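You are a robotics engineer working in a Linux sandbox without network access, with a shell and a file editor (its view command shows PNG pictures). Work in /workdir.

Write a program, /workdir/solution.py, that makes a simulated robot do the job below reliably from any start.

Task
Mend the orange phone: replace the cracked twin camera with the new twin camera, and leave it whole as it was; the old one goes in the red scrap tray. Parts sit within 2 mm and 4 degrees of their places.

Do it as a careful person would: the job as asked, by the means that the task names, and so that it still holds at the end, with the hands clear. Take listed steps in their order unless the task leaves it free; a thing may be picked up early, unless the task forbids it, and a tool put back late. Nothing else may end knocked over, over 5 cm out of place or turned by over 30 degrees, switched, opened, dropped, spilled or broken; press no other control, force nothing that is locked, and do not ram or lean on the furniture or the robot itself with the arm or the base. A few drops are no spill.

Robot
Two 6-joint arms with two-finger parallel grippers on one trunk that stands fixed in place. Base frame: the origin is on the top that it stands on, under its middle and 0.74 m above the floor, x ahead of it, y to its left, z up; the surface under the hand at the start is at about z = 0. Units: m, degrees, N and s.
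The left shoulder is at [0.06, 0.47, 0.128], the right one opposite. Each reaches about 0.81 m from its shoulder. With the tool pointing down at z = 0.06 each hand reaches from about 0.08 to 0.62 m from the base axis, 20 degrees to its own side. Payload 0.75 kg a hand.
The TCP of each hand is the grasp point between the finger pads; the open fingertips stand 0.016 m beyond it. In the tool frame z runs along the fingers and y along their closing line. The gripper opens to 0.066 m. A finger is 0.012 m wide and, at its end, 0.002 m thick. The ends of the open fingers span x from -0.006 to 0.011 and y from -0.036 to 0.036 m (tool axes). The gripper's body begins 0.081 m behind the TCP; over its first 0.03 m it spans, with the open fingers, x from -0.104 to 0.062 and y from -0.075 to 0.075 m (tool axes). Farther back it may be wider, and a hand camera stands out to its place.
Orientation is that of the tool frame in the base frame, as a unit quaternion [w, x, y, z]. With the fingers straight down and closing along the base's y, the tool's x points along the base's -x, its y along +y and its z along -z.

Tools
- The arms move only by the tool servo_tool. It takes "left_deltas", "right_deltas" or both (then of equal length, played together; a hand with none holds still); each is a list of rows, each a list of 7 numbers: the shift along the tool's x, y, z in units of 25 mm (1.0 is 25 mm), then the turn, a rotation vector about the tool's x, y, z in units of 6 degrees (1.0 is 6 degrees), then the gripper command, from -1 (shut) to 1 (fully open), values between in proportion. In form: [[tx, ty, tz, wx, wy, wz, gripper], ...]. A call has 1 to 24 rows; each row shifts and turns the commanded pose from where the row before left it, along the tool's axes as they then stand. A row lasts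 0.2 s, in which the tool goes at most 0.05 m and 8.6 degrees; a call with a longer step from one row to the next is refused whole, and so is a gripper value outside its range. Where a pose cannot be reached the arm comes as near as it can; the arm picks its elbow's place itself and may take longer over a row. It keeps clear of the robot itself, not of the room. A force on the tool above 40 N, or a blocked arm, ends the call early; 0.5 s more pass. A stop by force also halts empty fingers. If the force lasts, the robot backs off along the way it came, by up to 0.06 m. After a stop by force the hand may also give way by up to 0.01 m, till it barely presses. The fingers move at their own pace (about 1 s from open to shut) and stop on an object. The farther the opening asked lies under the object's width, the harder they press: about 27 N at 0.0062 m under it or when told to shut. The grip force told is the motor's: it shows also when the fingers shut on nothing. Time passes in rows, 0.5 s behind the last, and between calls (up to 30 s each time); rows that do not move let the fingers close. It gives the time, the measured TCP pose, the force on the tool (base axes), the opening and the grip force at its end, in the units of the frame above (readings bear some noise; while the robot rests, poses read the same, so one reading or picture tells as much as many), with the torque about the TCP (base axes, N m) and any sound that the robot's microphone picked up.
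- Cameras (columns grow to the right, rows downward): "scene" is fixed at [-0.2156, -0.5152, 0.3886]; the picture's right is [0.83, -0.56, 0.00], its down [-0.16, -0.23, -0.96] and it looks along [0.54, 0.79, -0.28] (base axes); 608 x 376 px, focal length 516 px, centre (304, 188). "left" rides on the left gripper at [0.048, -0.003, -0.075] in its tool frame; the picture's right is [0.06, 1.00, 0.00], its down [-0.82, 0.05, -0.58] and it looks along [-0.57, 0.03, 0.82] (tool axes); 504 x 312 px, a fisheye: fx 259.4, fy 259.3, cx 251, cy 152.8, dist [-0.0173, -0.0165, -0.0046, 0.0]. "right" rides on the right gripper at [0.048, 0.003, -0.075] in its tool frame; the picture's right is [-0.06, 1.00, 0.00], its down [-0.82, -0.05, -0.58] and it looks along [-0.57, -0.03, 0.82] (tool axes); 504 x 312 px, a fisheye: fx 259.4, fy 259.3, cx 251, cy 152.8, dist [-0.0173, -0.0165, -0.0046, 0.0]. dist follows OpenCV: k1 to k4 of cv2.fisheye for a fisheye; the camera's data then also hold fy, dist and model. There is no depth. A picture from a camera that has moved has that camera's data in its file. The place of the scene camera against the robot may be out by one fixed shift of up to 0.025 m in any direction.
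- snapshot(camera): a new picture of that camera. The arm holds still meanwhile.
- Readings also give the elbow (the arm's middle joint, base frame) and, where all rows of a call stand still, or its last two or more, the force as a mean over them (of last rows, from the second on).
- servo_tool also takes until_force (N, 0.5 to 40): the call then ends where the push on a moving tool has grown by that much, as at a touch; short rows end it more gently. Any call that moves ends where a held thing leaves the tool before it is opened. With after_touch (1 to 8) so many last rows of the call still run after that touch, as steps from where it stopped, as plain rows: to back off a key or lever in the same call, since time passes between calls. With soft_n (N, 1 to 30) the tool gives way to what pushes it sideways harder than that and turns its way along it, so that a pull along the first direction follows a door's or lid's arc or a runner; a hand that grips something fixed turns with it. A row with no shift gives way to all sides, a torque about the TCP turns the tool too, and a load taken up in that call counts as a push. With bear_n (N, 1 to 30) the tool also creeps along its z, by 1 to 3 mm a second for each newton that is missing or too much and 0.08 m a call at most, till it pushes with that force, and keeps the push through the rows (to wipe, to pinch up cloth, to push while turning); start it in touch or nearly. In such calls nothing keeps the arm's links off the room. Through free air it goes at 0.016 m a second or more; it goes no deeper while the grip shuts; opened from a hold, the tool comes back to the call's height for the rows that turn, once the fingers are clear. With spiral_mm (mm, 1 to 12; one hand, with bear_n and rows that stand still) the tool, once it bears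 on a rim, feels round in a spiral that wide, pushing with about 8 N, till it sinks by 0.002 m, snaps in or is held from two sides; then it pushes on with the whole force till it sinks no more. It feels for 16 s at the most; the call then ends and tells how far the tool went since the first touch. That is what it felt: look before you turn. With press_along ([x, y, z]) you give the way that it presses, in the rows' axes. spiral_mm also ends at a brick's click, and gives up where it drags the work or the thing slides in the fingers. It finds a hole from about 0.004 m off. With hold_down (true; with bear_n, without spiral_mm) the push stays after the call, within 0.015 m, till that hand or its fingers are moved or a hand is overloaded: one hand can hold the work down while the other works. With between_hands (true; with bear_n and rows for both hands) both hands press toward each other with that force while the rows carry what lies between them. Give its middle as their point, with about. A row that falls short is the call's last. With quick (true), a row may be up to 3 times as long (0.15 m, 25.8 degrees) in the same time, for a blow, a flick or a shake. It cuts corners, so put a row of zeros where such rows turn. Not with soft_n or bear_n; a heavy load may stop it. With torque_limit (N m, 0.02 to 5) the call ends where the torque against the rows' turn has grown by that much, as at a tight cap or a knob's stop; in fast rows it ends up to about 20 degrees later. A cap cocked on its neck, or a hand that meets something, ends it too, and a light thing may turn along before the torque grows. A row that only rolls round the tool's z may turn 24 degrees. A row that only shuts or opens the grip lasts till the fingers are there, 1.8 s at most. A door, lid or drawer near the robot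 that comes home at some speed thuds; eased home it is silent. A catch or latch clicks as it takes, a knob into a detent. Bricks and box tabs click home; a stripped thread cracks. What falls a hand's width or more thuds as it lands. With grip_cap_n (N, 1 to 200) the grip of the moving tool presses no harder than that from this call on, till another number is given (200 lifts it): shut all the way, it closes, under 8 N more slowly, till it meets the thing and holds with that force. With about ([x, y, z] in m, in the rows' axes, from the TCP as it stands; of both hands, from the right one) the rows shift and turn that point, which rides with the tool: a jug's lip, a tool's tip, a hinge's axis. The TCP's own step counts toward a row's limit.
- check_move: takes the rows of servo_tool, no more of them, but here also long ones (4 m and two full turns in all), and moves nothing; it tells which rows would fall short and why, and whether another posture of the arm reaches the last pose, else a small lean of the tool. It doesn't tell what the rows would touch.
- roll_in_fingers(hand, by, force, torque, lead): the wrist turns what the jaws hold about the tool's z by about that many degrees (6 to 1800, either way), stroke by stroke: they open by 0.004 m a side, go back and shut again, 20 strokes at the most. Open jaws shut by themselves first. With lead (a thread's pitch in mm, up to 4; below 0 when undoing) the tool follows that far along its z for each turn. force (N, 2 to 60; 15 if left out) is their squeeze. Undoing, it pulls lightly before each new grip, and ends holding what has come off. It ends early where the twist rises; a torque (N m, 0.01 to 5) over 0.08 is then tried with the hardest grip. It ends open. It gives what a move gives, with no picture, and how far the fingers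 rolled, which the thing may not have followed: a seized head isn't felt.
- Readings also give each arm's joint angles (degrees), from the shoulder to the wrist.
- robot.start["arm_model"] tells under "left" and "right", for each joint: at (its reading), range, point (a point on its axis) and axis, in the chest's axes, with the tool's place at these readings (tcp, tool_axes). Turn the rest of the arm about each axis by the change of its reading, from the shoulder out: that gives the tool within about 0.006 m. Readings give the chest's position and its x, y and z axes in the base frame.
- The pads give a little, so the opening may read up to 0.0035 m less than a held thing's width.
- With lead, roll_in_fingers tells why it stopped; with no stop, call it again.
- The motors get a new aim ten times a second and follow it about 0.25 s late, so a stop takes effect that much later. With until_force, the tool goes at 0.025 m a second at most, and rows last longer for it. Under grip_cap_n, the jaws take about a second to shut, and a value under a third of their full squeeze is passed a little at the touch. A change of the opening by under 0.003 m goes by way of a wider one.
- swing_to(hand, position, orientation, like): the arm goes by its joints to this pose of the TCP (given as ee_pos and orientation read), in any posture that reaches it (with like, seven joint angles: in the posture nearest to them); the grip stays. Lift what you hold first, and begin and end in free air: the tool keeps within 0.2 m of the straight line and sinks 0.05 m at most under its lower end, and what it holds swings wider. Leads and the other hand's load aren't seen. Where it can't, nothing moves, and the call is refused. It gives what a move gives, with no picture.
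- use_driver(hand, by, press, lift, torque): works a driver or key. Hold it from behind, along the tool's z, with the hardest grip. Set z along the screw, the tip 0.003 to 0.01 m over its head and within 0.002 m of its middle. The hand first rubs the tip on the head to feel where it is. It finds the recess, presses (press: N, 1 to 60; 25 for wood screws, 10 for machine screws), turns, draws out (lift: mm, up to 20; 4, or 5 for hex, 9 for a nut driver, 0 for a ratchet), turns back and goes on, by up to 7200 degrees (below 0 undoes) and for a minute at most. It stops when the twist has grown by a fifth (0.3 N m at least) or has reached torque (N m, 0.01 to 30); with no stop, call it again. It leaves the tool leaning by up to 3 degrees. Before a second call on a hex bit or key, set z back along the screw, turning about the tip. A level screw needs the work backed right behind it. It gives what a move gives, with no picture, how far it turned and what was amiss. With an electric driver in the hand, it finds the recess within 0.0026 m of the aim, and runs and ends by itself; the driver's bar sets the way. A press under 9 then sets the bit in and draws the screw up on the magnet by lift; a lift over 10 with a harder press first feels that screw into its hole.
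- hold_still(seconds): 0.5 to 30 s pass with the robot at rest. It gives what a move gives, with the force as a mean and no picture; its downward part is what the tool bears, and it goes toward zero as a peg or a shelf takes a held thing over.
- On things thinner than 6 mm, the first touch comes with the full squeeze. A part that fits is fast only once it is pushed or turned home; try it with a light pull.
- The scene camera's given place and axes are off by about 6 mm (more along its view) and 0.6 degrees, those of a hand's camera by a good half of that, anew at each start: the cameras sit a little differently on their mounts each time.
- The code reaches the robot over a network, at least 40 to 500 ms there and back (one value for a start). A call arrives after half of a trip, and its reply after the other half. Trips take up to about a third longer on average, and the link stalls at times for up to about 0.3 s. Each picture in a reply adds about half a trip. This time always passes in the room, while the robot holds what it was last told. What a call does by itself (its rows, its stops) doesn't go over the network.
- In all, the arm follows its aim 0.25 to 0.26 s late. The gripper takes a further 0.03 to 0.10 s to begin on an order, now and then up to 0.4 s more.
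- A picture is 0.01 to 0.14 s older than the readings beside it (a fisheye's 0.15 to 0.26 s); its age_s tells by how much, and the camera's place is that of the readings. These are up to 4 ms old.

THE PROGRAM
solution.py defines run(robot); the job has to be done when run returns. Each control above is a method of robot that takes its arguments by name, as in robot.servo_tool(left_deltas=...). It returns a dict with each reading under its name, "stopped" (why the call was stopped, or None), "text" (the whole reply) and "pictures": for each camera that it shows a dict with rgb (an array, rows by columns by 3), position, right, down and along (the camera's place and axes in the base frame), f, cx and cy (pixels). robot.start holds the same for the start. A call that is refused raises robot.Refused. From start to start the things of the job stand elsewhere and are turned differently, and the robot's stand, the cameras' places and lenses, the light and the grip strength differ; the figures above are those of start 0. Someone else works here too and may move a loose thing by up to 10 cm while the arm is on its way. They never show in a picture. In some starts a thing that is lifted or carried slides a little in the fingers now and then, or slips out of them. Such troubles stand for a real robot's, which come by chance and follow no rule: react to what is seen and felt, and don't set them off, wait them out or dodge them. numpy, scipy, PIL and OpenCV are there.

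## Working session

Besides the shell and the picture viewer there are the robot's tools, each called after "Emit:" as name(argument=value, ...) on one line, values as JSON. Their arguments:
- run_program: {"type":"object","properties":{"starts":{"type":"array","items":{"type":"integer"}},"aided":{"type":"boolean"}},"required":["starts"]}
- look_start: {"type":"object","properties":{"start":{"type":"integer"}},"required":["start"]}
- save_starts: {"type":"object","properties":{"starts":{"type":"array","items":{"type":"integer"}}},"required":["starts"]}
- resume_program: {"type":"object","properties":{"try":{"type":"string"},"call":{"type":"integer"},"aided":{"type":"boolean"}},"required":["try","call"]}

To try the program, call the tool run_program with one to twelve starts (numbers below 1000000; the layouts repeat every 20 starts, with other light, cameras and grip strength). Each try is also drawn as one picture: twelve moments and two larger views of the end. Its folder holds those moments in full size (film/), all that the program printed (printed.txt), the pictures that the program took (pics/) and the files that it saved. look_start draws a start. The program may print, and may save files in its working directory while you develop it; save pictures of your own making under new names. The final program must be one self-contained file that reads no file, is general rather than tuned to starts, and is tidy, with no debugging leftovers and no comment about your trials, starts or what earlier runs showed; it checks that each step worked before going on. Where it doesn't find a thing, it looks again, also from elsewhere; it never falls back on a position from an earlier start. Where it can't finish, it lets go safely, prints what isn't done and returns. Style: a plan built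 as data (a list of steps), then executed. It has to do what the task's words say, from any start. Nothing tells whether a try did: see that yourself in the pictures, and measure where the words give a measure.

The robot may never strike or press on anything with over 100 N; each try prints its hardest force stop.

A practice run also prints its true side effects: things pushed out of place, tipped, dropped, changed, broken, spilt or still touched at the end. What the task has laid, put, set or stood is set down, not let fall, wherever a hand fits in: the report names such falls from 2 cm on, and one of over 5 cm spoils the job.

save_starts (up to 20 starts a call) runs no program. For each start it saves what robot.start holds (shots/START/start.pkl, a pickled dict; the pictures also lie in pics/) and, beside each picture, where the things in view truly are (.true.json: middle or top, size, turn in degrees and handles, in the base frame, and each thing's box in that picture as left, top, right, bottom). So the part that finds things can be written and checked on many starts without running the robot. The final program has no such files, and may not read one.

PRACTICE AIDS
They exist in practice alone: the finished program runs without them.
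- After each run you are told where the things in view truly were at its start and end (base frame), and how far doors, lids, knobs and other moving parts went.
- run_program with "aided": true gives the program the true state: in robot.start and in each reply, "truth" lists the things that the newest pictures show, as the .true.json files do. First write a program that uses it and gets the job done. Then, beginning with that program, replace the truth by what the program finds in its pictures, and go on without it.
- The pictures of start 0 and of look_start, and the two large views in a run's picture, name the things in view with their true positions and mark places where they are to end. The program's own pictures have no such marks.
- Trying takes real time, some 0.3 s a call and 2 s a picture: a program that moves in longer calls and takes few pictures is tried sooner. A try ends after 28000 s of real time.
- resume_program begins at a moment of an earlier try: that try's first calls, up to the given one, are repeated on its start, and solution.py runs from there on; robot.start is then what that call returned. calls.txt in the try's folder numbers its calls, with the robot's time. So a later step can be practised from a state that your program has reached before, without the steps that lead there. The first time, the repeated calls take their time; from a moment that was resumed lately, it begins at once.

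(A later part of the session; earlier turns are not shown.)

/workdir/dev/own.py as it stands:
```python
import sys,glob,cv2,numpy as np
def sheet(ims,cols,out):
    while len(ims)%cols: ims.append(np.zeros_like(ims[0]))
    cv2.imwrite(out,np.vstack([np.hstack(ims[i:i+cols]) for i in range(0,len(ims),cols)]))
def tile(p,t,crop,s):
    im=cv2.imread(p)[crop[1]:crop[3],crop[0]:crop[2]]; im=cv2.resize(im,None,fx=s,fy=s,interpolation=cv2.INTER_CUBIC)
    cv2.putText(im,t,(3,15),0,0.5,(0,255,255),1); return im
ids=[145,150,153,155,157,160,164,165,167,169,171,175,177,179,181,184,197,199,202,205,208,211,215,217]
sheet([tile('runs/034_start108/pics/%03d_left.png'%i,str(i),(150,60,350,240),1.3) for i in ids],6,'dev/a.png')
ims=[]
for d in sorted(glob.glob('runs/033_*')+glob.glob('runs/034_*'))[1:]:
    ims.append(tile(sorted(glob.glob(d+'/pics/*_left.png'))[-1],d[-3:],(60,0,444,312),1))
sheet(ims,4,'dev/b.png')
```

View /workdir/dev/a.png

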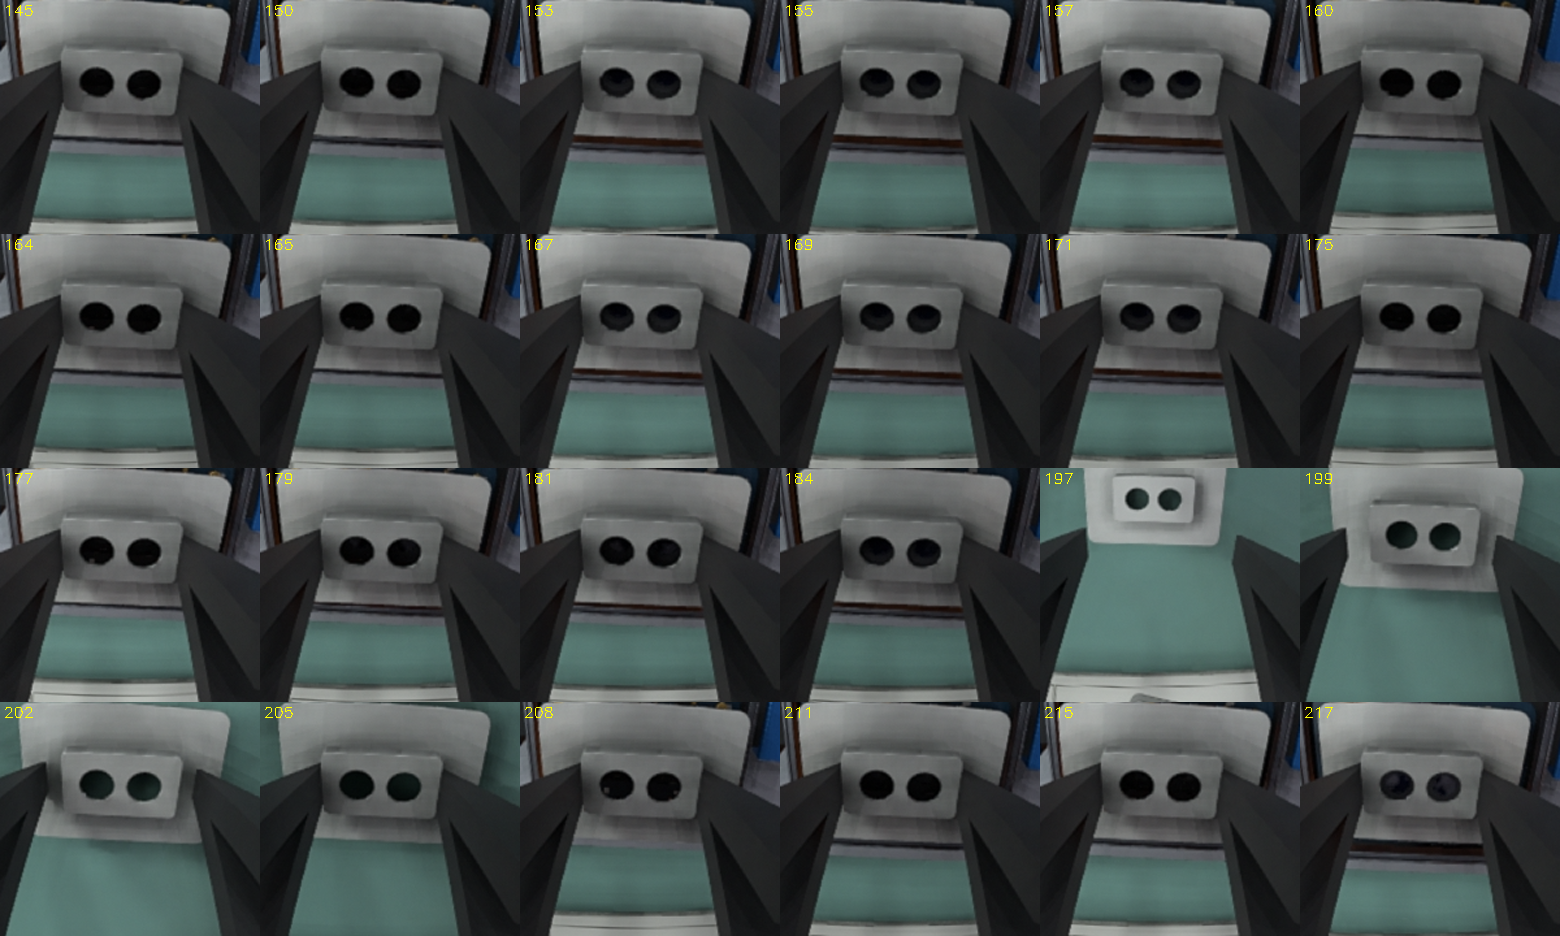

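View /workdir/dev/b.png

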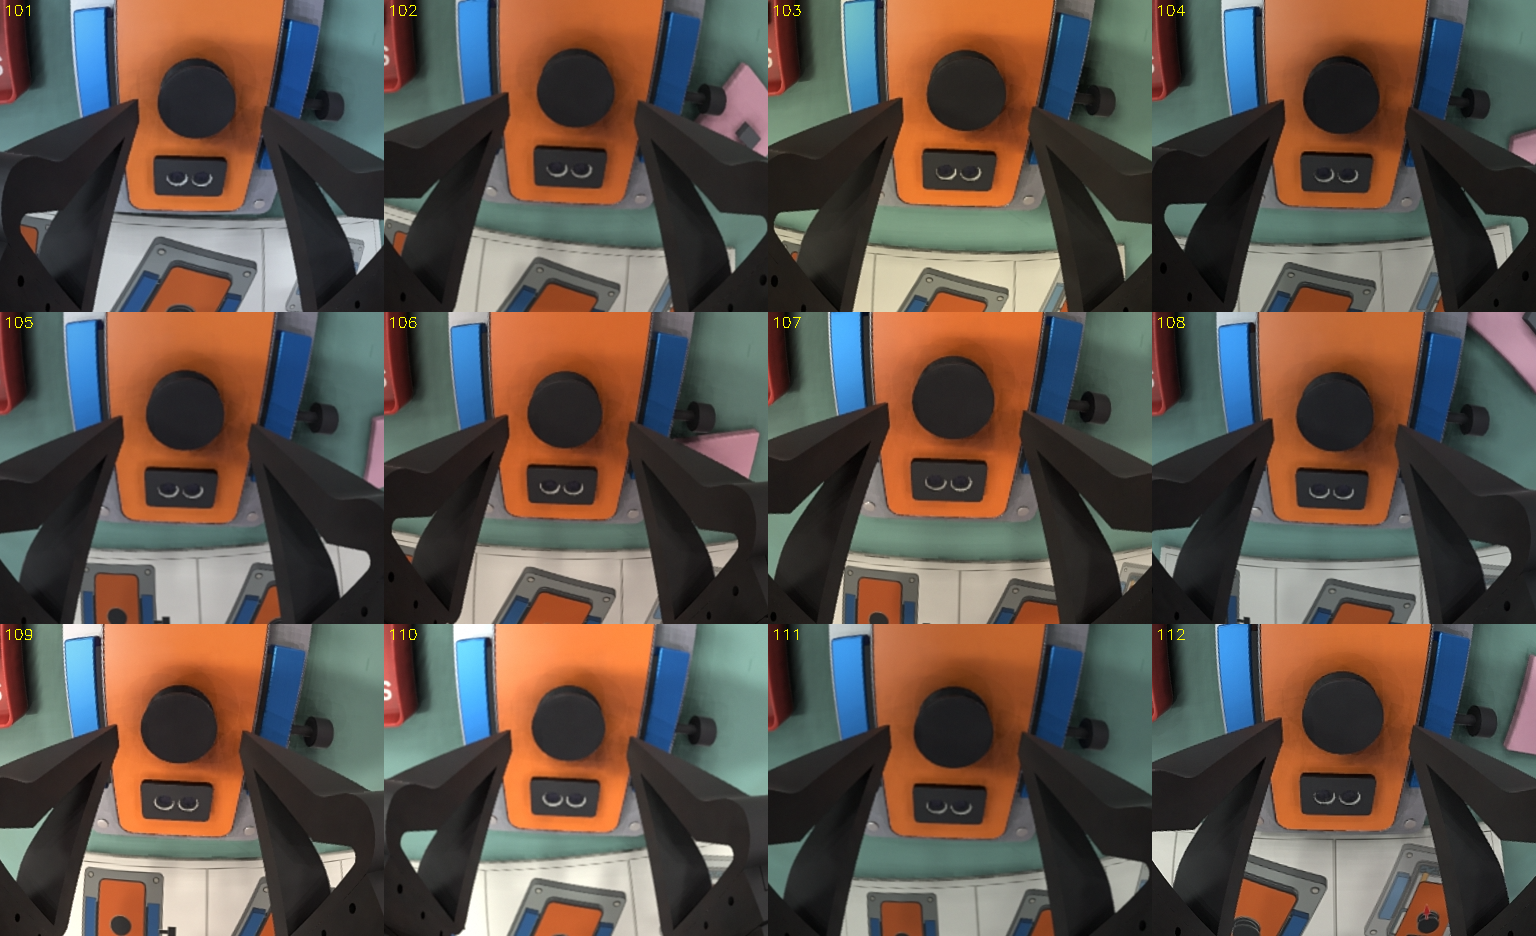

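Emit:
run_program(starts=[113,114,115,116,117,118,119], aided=false)

```text
start 113: the program ran to its end; ended at 252 s after 219 calls; force stops 0; side effects: none; picture: runs/035_start113/film.png
truly, at the start (base frame, m): new twin camera middle [0.19, 0.145, 0.019], turned -91.0 degrees; orange phone cover middle [0.35, 0.1, 0.031], turned -90.0 degrees; cracked twin camera middle [0.397, 0.1, 0.022], turned -90.0 degrees; scrap top [0.31, -0.055, 0.004], turned -90.0 degrees; red scrap tray middle [0.31, -0.055, 0.011], turned -90.0 degrees; camera leaflet middle [0.598, 0.034, 0.133], turned -86.0 degrees; camera rest middle [0.19, 0.145, 0.008], turned -91.0 degrees; front shell middle [0.395, -0.288, 0.019], turned -90.0 degrees; rubber keypad middle [0.27, -0.288, 0.017], turned -90.0 degrees; front parts board middle [0.35, -0.335, 0.008], turned -90.0 degrees; logic board middle [0.395, -0.382, 0.017], turned -90.0 degrees; small display middle [0.27, -0.382, 0.017], turned -90.0 degrees
truly, at the end (base frame, m): new twin camera middle [0.397, 0.1, 0.022], turned -90.0 degrees; camera bracket middle [0.397, 0.1, 0.024], turned -90.0 degrees; orange phone cover middle [0.35, 0.1, 0.031], turned -90.0 degrees; cracked twin camera middle [0.303, -0.04, 0.008], turned -90.0 degrees; scrap top [0.31, -0.055, 0.004], turned -90.0 degrees; camera rest middle [0.19, 0.145, 0.008], turned -91.0 degrees; small display middle [0.27, -0.382, 0.017], turned -90.0 degrees; logic board middle [0.395, -0.382, 0.017], turned -90.0 degrees; front parts board middle [0.35, -0.335, 0.008], turned -90.0 degrees; rubber keypad middle [0.27, -0.288, 0.017], turned -90.0 degrees; front shell middle [0.395, -0.288, 0.019], turned -90.0 degrees;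 red scrap tray middle [0.31, -0.055, 0.011], turned -90.0 degrees; keypad phone leaflet middle [0.609, -0.52, 0.133], turned -90.0 degrees; slim battery middle [0.27, -0.647, 0.018], turned -90.0 degrees; camera leaflet middle [0.598, 0.034, 0.133], turned -86.0 degrees; rear parts board middle [0.35, -0.705, 0.008], turned -90.0 degrees
done: move the right hand out of the way
done: check the hand camera
done: find the things
done: take the cover off
done: take the bracket off
done: put the cracked camera in the scrap tray
done: put the new camera in
done: put the bracket back
done: put the cover back
done: clear the hand away

start 114: the program ran to its end; ended at 257 s after 172 calls; force stops 0; side effects: none; picture: runs/035_start114/film.png
truly, at the start (base frame, m): new twin camera middle [0.169, 0.218, 0.019], turned -123.0 degrees; orange phone cover middle [0.35, 0.2, 0.031], turned -90.0 degrees; cracked twin camera middle [0.397, 0.2, 0.022], turned -90.0 degrees; scrap top [0.31, 0.045, 0.004], turned -90.0 degrees; slim battery middle [0.27, -0.547, 0.018], turned -90.0 degrees; keypad phone leaflet middle [0.609, -0.42, 0.133], turned -90.0 degrees; rear parts board middle [0.35, -0.605, 0.008], turned -90.0 degrees; logic board middle [0.395, -0.282, 0.017], turned -90.0 degrees; small display middle [0.27, -0.282, 0.017], turned -90.0 degrees; front parts board middle [0.35, -0.235, 0.008], turned -90.0 degrees; front shell middle [0.395, -0.188, 0.019], turned -90.0 degrees; rubber keypad middle [0.27, -0.188, 0.017], turned -90.0 degrees; camera rest middle [0.169, 0.218, 0.008], turned -123.0 degrees
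truly, at the end (base frame, m): new twin camera middle [0.397, 0.2, 0.022], turned -89.0 degrees; camera bracket middle [0.397, 0.2, 0.024], turned -90.0 degrees; orange phone cover middle [0.35, 0.2, 0.031], turned -90.0 degrees; cracked twin camera middle [0.308, 0.05, 0.008], turned -102.0 degrees; scrap top [0.31, 0.045, 0.004], turned -90.0 degrees; camera rest middle [0.169, 0.218, 0.008], turned -123.0 degrees; red scrap tray middle [0.31, 0.045, 0.011], turned -90.0 degrees; small display middle [0.27, -0.282, 0.017], turned -90.0 degrees; logic board middle [0.395, -0.282, 0.017], turned -90.0 degrees; slim battery middle [0.27, -0.547, 0.018], turned -90.0 degrees; front parts board middle [0.35, -0.235, 0.008], turned -90.0 degrees; rubber keypad middle [0.27, -0.188, 0.017], turned -90.0 degrees; keypad phone leaflet middle [0.609, -0.42, 0.133], turned -90.0 degrees; front shell middle [0.395, -0.188, 0.019], turned -90.0 degrees; rear parts board middle [0.35, -0.605, 0.008], turned -90.0 degrees; camera leaflet middle [0.604, 0.133, 0.133], turned -87.0 degrees
done: move the right hand out of the way
done: check the hand camera
done: find the things
done: take the cover off
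done: take the bracket off
put the cracked camera in the scrap tray: stopped in row 5 (left hand): the held thing left the tool; the commanded pose is now the measured one
done: put the cracked camera in the scrap tray
done: put the new camera in
done: put the bracket back
done: put the cover back
done: clear the hand away

start 115: the program ran to its end; ended at 213 s after 176 calls; force stops 0; side effects: none; picture: runs/035_start115/film.png
truly, at the start (base frame, m): new twin camera middle [0.187, 0.128, 0.019], turned -54.0 degrees; orange phone cover middle [0.35, 0.1, 0.031], turned -90.0 degrees; cracked twin camera middle [0.397, 0.1, 0.022], turned -90.0 degrees; scrap top [0.31, -0.055, 0.004], turned -90.0 degrees; red scrap tray middle [0.31, -0.055, 0.011], turned -90.0 degrees; camera leaflet middle [0.587, 0.19, 0.133], turned -97.0 degrees; front shell middle [0.395, -0.288, 0.019], turned -90.0 degrees; rubber keypad middle [0.27, -0.288, 0.017], turned -90.0 degrees; camera rest middle [0.187, 0.128, 0.008], turned -54.0 degrees; front parts board middle [0.35, -0.335, 0.008], turned -90.0 degrees; logic board middle [0.395, -0.382, 0.017], turned -90.0 degrees; small display middle [0.27, -0.382, 0.017], turned -90.0 degrees
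truly, at the end (base frame, m): new twin camera middle [0.397, 0.1, 0.022], turned -90.0 degrees; camera bracket middle [0.397, 0.1, 0.024], turned -90.0 degrees; orange phone cover middle [0.35, 0.1, 0.031], turned -90.0 degrees; cracked twin camera middle [0.303, -0.039, 0.008], turned -90.0 degrees; scrap top [0.31, -0.055, 0.004], turned -90.0 degrees; camera rest middle [0.187, 0.128, 0.008], turned -54.0 degrees; small display middle [0.27, -0.382, 0.017], turned -90.0 degrees; logic board middle [0.395, -0.382, 0.017], turned -90.0 degrees; front parts board middle [0.35, -0.335, 0.008], turned -90.0 degrees; rubber keypad middle [0.27, -0.288, 0.017], turned -90.0 degrees; front shell middle [0.395, -0.288, 0.019], turned -90.0 degrees; red scrap tray middle [0.31, -0.055, 0.011], turned -90.0 degrees; camera leaflet middle [0.587, 0.19, 0.133], turned -97.0 degrees; keypad phone leaflet middle [0.609, -0.52, 0.133], turned -90.0 degrees; slim battery middle [0.27, -0.647, 0.018], turned -90.0 degrees; rear parts board middle [0.35, -0.705, 0.008], turned -90.0 degrees
done: move the right hand out of the way
done: check the hand camera
done: find the things
done: take the cover off
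done: take the bracket off
done: put the cracked camera in the scrap tray
done: put the new camera in
done: put the bracket back
done: put the cover back
done: clear the hand away

start 116: the program ran to its end; ended at 238 s after 150 calls; force stops 0; side effects: none; picture: runs/035_start116/film.png
truly, at the start (base frame, m): new twin camera middle [0.253, 0.215, 0.019], turned -72.0 degrees; camera bracket middle [0.397, 0.1, 0.024], turned -90.0 degrees; orange phone cover middle [0.35, 0.1, 0.031], turned -90.0 degrees; cracked twin camera middle [0.397, 0.1, 0.022], turned -90.0 degrees; scrap top [0.31, -0.055, 0.004], turned -90.0 degrees; red scrap tray middle [0.31, -0.055, 0.011], turned -90.0 degrees; front shell middle [0.395, -0.288, 0.019], turned -90.0 degrees; rubber keypad middle [0.27, -0.288, 0.017], turned -90.0 degrees; camera rest middle [0.253, 0.215, 0.008], turned -72.0 degrees; camera leaflet middle [0.607, 0.13, 0.133], turned -92.0 degrees; front parts board middle [0.35, -0.335, 0.008], turned -90.0 degrees; logic board middle [0.395, -0.382, 0.017], turned -90.0 degrees; small display middle [0.27, -0.382, 0.017], turned -90.0 degrees
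truly, at the end (base frame, m): new twin camera middle [0.397, 0.1, 0.022], turned -90.0 degrees; camera bracket middle [0.397, 0.1, 0.024], turned -90.0 degrees; orange phone cover middle [0.35, 0.1, 0.031], turned -90.0 degrees; cracked twin camera middle [0.303, -0.038, 0.008], turned -90.0 degrees; scrap top [0.31, -0.055, 0.004], turned -90.0 degrees; camera rest middle [0.253, 0.215, 0.008], turned -72.0 degrees; small display middle [0.27, -0.382, 0.017], turned -90.0 degrees; logic board middle [0.395, -0.382, 0.017], turned -90.0 degrees; front parts board middle [0.35, -0.335, 0.008], turned -90.0 degrees; rubber keypad middle [0.27, -0.288, 0.017], turned -90.0 degrees; front shell middle [0.395, -0.288, 0.019], turned -90.0 degrees; red scrap tray middle [0.31, -0.055, 0.011], turned -90.0 degrees; keypad phone leaflet middle [0.609, -0.52, 0.133], turned -90.0 degrees; slim battery middle [0.27, -0.647, 0.018], turned -90.0 degrees; camera leaflet middle [0.607, 0.13, 0.133], turned -92.0 degrees; rear parts board middle [0.35, -0.705, 0.008], turned -90.0 degrees
done: move the right hand out of the way
done: check the hand camera
done: find the things
done: take the cover off
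done: take the bracket off
done: put the cracked camera in the scrap tray
done: put the new camera in
done: put the bracket back
done: put the cover back
done: clear the hand away

start 117: the program ran to its end; ended at 243 s after 195 calls; force stops 0; side effects: none; picture: runs/035_start117/film.png
truly, at the start (base frame, m): new twin camera middle [0.303, 0.275, 0.019], turned -83.0 degrees; orange phone cover middle [0.35, 0.15, 0.031], turned -90.0 degrees; cracked twin camera middle [0.397, 0.15, 0.022], turned -90.0 degrees; scrap top [0.31, -0.005, 0.004], turned -90.0 degrees; logic board middle [0.395, -0.332, 0.017], turned -90.0 degrees; keypad phone leaflet middle [0.609, -0.47, 0.133], turned -90.0 degrees; slim battery middle [0.27, -0.597, 0.018], turned -90.0 degrees; small display middle [0.27, -0.332, 0.017], turned -90.0 degrees; front parts board middle [0.35, -0.285, 0.008], turned -90.0 degrees; rear parts board middle [0.35, -0.655, 0.008], turned -90.0 degrees; front shell middle [0.395, -0.238, 0.019], turned -90.0 degrees; camera rest middle [0.303, 0.275, 0.008], turned -83.0 degrees; rubber keypad middle [0.27, -0.238, 0.017], turned -90.0 degrees; camera leaflet middle [0.578, 0.065, 0.133], turned -100.0 degrees
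truly, at the end (base frame, m): new twin camera middle [0.397, 0.15, 0.022], turned -90.0 degrees; camera bracket middle [0.397, 0.15, 0.024], turned -90.0 degrees; orange phone cover middle [0.35, 0.15, 0.031], turned -90.0 degrees; cracked twin camera middle [0.311, -0.007, 0.008], turned -90.0 degrees; scrap top [0.31, -0.007, 0.004], turned -90.0 degrees; camera rest middle [0.303, 0.275, 0.008], turned -83.0 degrees; small display middle [0.27, -0.332, 0.017], turned -90.0 degrees; logic board middle [0.395, -0.332, 0.017], turned -90.0 degrees; front parts board middle [0.35, -0.285, 0.008], turned -90.0 degrees; red scrap tray middle [0.31, -0.007, 0.011], turned -90.0 degrees; rubber keypad middle [0.27, -0.238, 0.017], turned -90.0 degrees; front shell middle [0.395, -0.238, 0.019], turned -90.0 degrees; slim battery middle [0.27, -0.597, 0.018], turned -90.0 degrees; keypad phone leaflet middle [0.609, -0.47, 0.133], turned -90.0 degrees; camera leaflet middle [0.578, 0.065, 0.133], turned -100.0 degrees; rear parts board middle [0.35, -0.655, 0.008], turned -90.0 degrees
done: move the right hand out of the way
done: check the hand camera
done: find the things
done: take the cover off
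done: take the bracket off
done: put the cracked camera in the scrap tray
done: put the new camera in
done: put the bracket back
done: put the cover back
done: clear the hand away

start 118: the program ran to its end; ended at 288 s after 172 calls; force stops 0; side effects: none; picture: runs/035_start118/film.png
truly, at the start (base frame, m): new twin camera middle [0.323, 0.323, 0.019], turned -112.0 degrees; orange phone cover middle [0.35, 0.2, 0.031], turned -90.0 degrees; scrap top [0.31, 0.045, 0.004], turned -90.0 degrees; slim battery middle [0.27, -0.547, 0.018], turned -90.0 degrees; keypad phone leaflet middle [0.609, -0.42, 0.133], turned -90.0 degrees; rear parts board middle [0.35, -0.605, 0.008], turned -90.0 degrees; logic board middle [0.395, -0.282, 0.017], turned -90.0 degrees; small display middle [0.27, -0.282, 0.017], turned -90.0 degrees; front parts board middle [0.35, -0.235, 0.008], turned -90.0 degrees; front shell middle [0.395, -0.188, 0.019], turned -90.0 degrees; camera rest middle [0.323, 0.323, 0.008], turned -112.0 degrees; rubber keypad middle [0.27, -0.188, 0.017], turned -90.0 degrees
truly, at the end (base frame, m): new twin camera middle [0.397, 0.2, 0.022], turned -90.0 degrees; camera bracket middle [0.397, 0.2, 0.024], turned -90.0 degrees; orange phone cover middle [0.35, 0.2, 0.031], turned -90.0 degrees; cracked twin camera middle [0.309, 0.045, 0.008], turned -90.0 degrees; scrap top [0.31, 0.045, 0.004], turned -90.0 degrees; camera rest middle [0.323, 0.323, 0.008], turned -112.0 degrees; red scrap tray middle [0.31, 0.045, 0.011], turned -90.0 degrees; small display middle [0.27, -0.282, 0.017], turned -90.0 degrees; logic board middle [0.395, -0.282, 0.017], turned -90.0 degrees; slim battery middle [0.27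, -0.547, 0.018], turned -90.0 degrees; front parts board middle [0.35, -0.235, 0.008], turned -90.0 degrees; keypad phone leaflet middle [0.609, -0.42, 0.133], turned -90.0 degrees; rubber keypad middle [0.27, -0.188, 0.017], turned -90.0 degrees; rear parts board middle [0.35, -0.605, 0.008], turned -90.0 degrees; front shell middle [0.395, -0.188, 0.019], turned -90.0 degrees; camera leaflet middle [0.597, 0.118, 0.133], turned -82.0 degrees
done: move the right hand out of the way
done: check the hand camera
done: find the things
done: take the cover off
done: take the bracket off
done: put the cracked camera in the scrap tray
done: put the new camera in
done: put the bracket back
done: put the cover back
done: clear the hand away

start 119: the program ran to its end; ended at 246 s after 160 calls; force stops 0; side effects: none; picture: runs/035_start119/film.png
truly, at the start (base frame, m): new twin camera middle [0.39, 0.288, 0.019], turned -113.0 degrees; orange phone cover middle [0.35, 0.15, 0.031], turned -90.0 degrees; cracked twin camera middle [0.397, 0.15, 0.022], turned -90.0 degrees; scrap top [0.31, -0.005, 0.004], turned -90.0 degrees; red scrap tray middle [0.31, -0.005, 0.011], turned -90.0 degrees; front shell middle [0.395, -0.238, 0.019], turned -90.0 degrees; rubber keypad middle [0.27, -0.238, 0.017], turned -90.0 degrees; camera rest middle [0.39, 0.288, 0.008], turned -113.0 degrees; front parts board middle [0.35, -0.285, 0.008], turned -90.0 degrees; camera leaflet middle [0.602, 0.192, 0.133], turned -87.0 degrees; logic board middle [0.395, -0.332, 0.017], turned -90.0 degrees; small display middle [0.27, -0.332, 0.017], turned -90.0 degrees
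truly, at the end (base frame, m): new twin camera middle [0.397, 0.15, 0.022], turned -90.0 degrees; camera bracket middle [0.397, 0.15, 0.024], turned -90.0 degrees; orange phone cover middle [0.35, 0.15, 0.031], turned -90.0 degrees; cracked twin camera middle [0.31, -0.004, 0.008], turned -90.0 degrees; scrap top [0.31, -0.005, 0.004], turned -90.0 degrees; camera rest middle [0.39, 0.288, 0.008], turned -113.0 degrees; small display middle [0.27, -0.332, 0.017], turned -90.0 degrees; logic board middle [0.395, -0.332, 0.017], turned -90.0 degrees; front parts board middle [0.35, -0.285, 0.008], turned -90.0 degrees; red scrap tray middle [0.31, -0.005, 0.011], turned -90.0 degrees; rubber keypad middle [0.27, -0.238, 0.017], turned -90.0 degrees; front shell middle [0.395, -0.238, 0.019], turned -90.0 degrees; slim battery middle [0.27, -0.597, 0.018], turned -90.0 degrees; keypad phone leaflet middle [0.609, -0.47, 0.133], turned -90.0 degrees; camera leaflet middle [0.602, 0.192, 0.133], turned -87.0 degrees; rear parts board middle [0.35, -0.655, 0.008], turned -90.0 degrees
done: move the right hand out of the way
done: check the hand camera
done: find the things
done: take the cover off
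done: take the bracket off
done: put the cracked camera in the scrap tray
done: put the new camera in
done: put the bracket back
done: put the cover back
done: clear the hand away
```

```bash
cd /workdir; cat runs/035_start114/printed.txt | head -20; ls runs/035_start114/pics | grep png | tr '\n' ' '; echo; cat >> dev/own.py <<'E'
ps=sorted(glob.glob('runs/035_start114/pics/*_left.png'))[18:38]
sheet([tile(p,p[-12:-9],(60,0,444,312),0.8) for p in ps],5,'dev/a.png')
sheet([tile(sorted(glob.glob(d+'/pics/*_left.png'))[-1],d[-3:],(60,0,444,312),1) for d in sorted(glob.glob('runs/033_*')+glob.glob('runs/035_*'))],4,'dev/b.png')
E
python3 dev/own.py
```

```text
done: move the right hand out of the way
done: check the hand camera
done: find the things
done: take the cover off
done: take the bracket off
put the cracked camera in the scrap tray: stopped in row 5 (left hand): the held thing left the tool; the commanded pose is now the measured one
done: put the cracked camera in the scrap tray
done: put the new camera in
done: put the bracket back
done: put the cover back
done: clear the hand away
000_left.png 000_right.png 000_scene.png 002_left.png 005_left.png 007_left.png 010_left.png 012_left.png 015_left.png 018_left.png 020_left.png 023_left.png 029_left.png 033_left.png 043_left.png 046_left.png 048_left.png 051_left.png 053_left.png 057_left.png 067_left.png 070_left.png 072_left.png 076_left.png 079_left.png 083_left.png 090_left.png 093_left.png 099_left.png 109_left.png 113_left.png 116_left.png 119_left.png 121_left.png 123_left.png 127_left.png 130_left.png 135_left.png 138_left.png 141_left.png 145_left.png 147_left.png 152_left.png 154_left.png 156_left.png 159_left.png 162_left.png 169_left.png 171_left.png 174_left.png 178_left.png 180_left.png 184_left.png 188_left.png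 191_left.png 193_left.png 197_left.png 200_left.png 203_left.png 
```

View /workdir/dev/a.png

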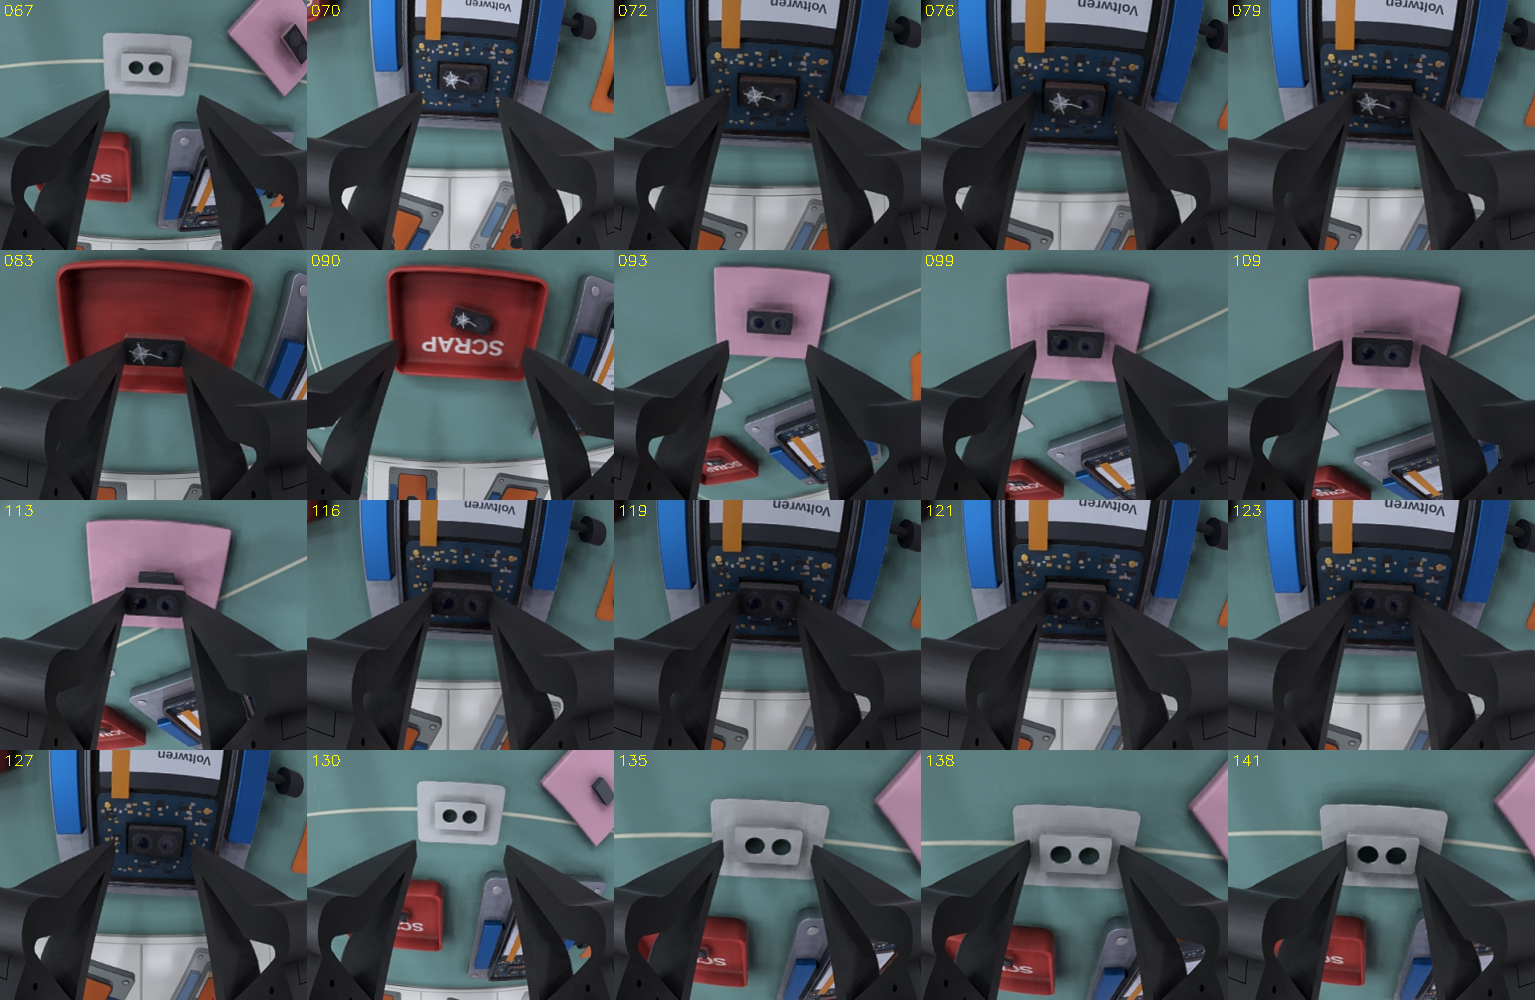

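View /workdir/dev/b.png

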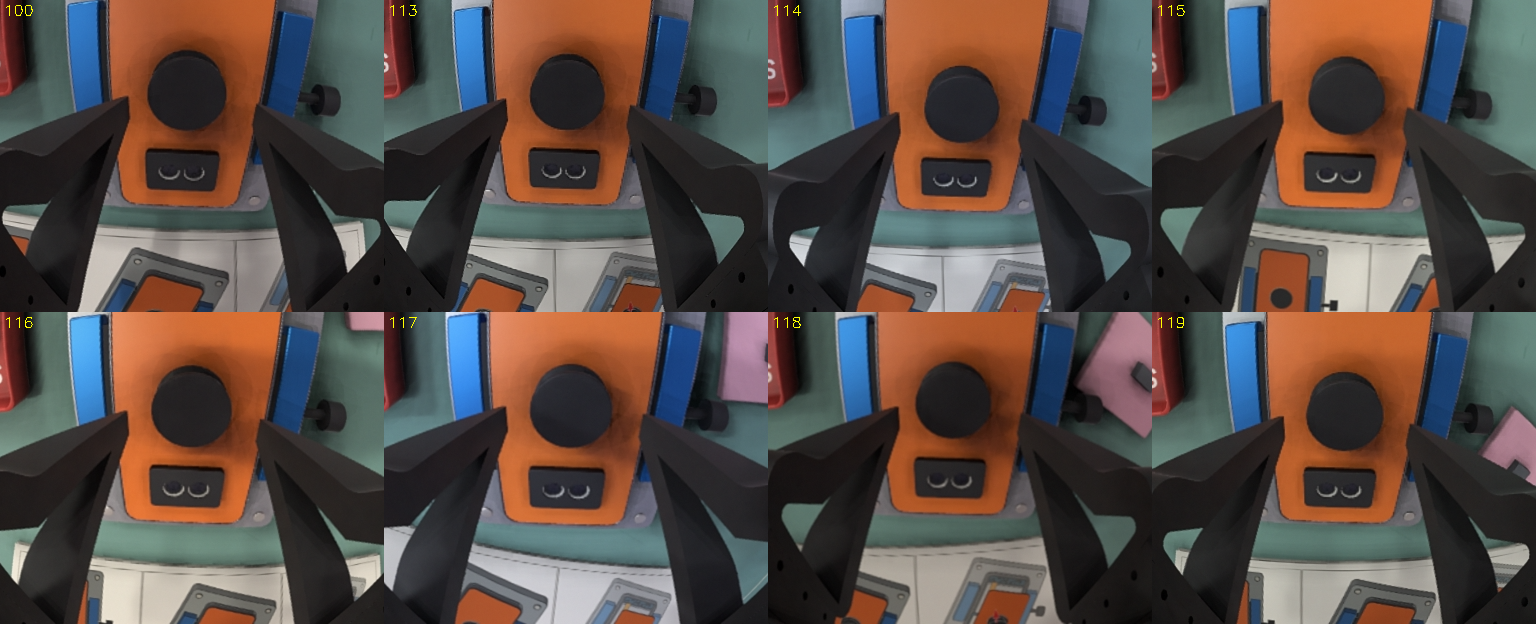

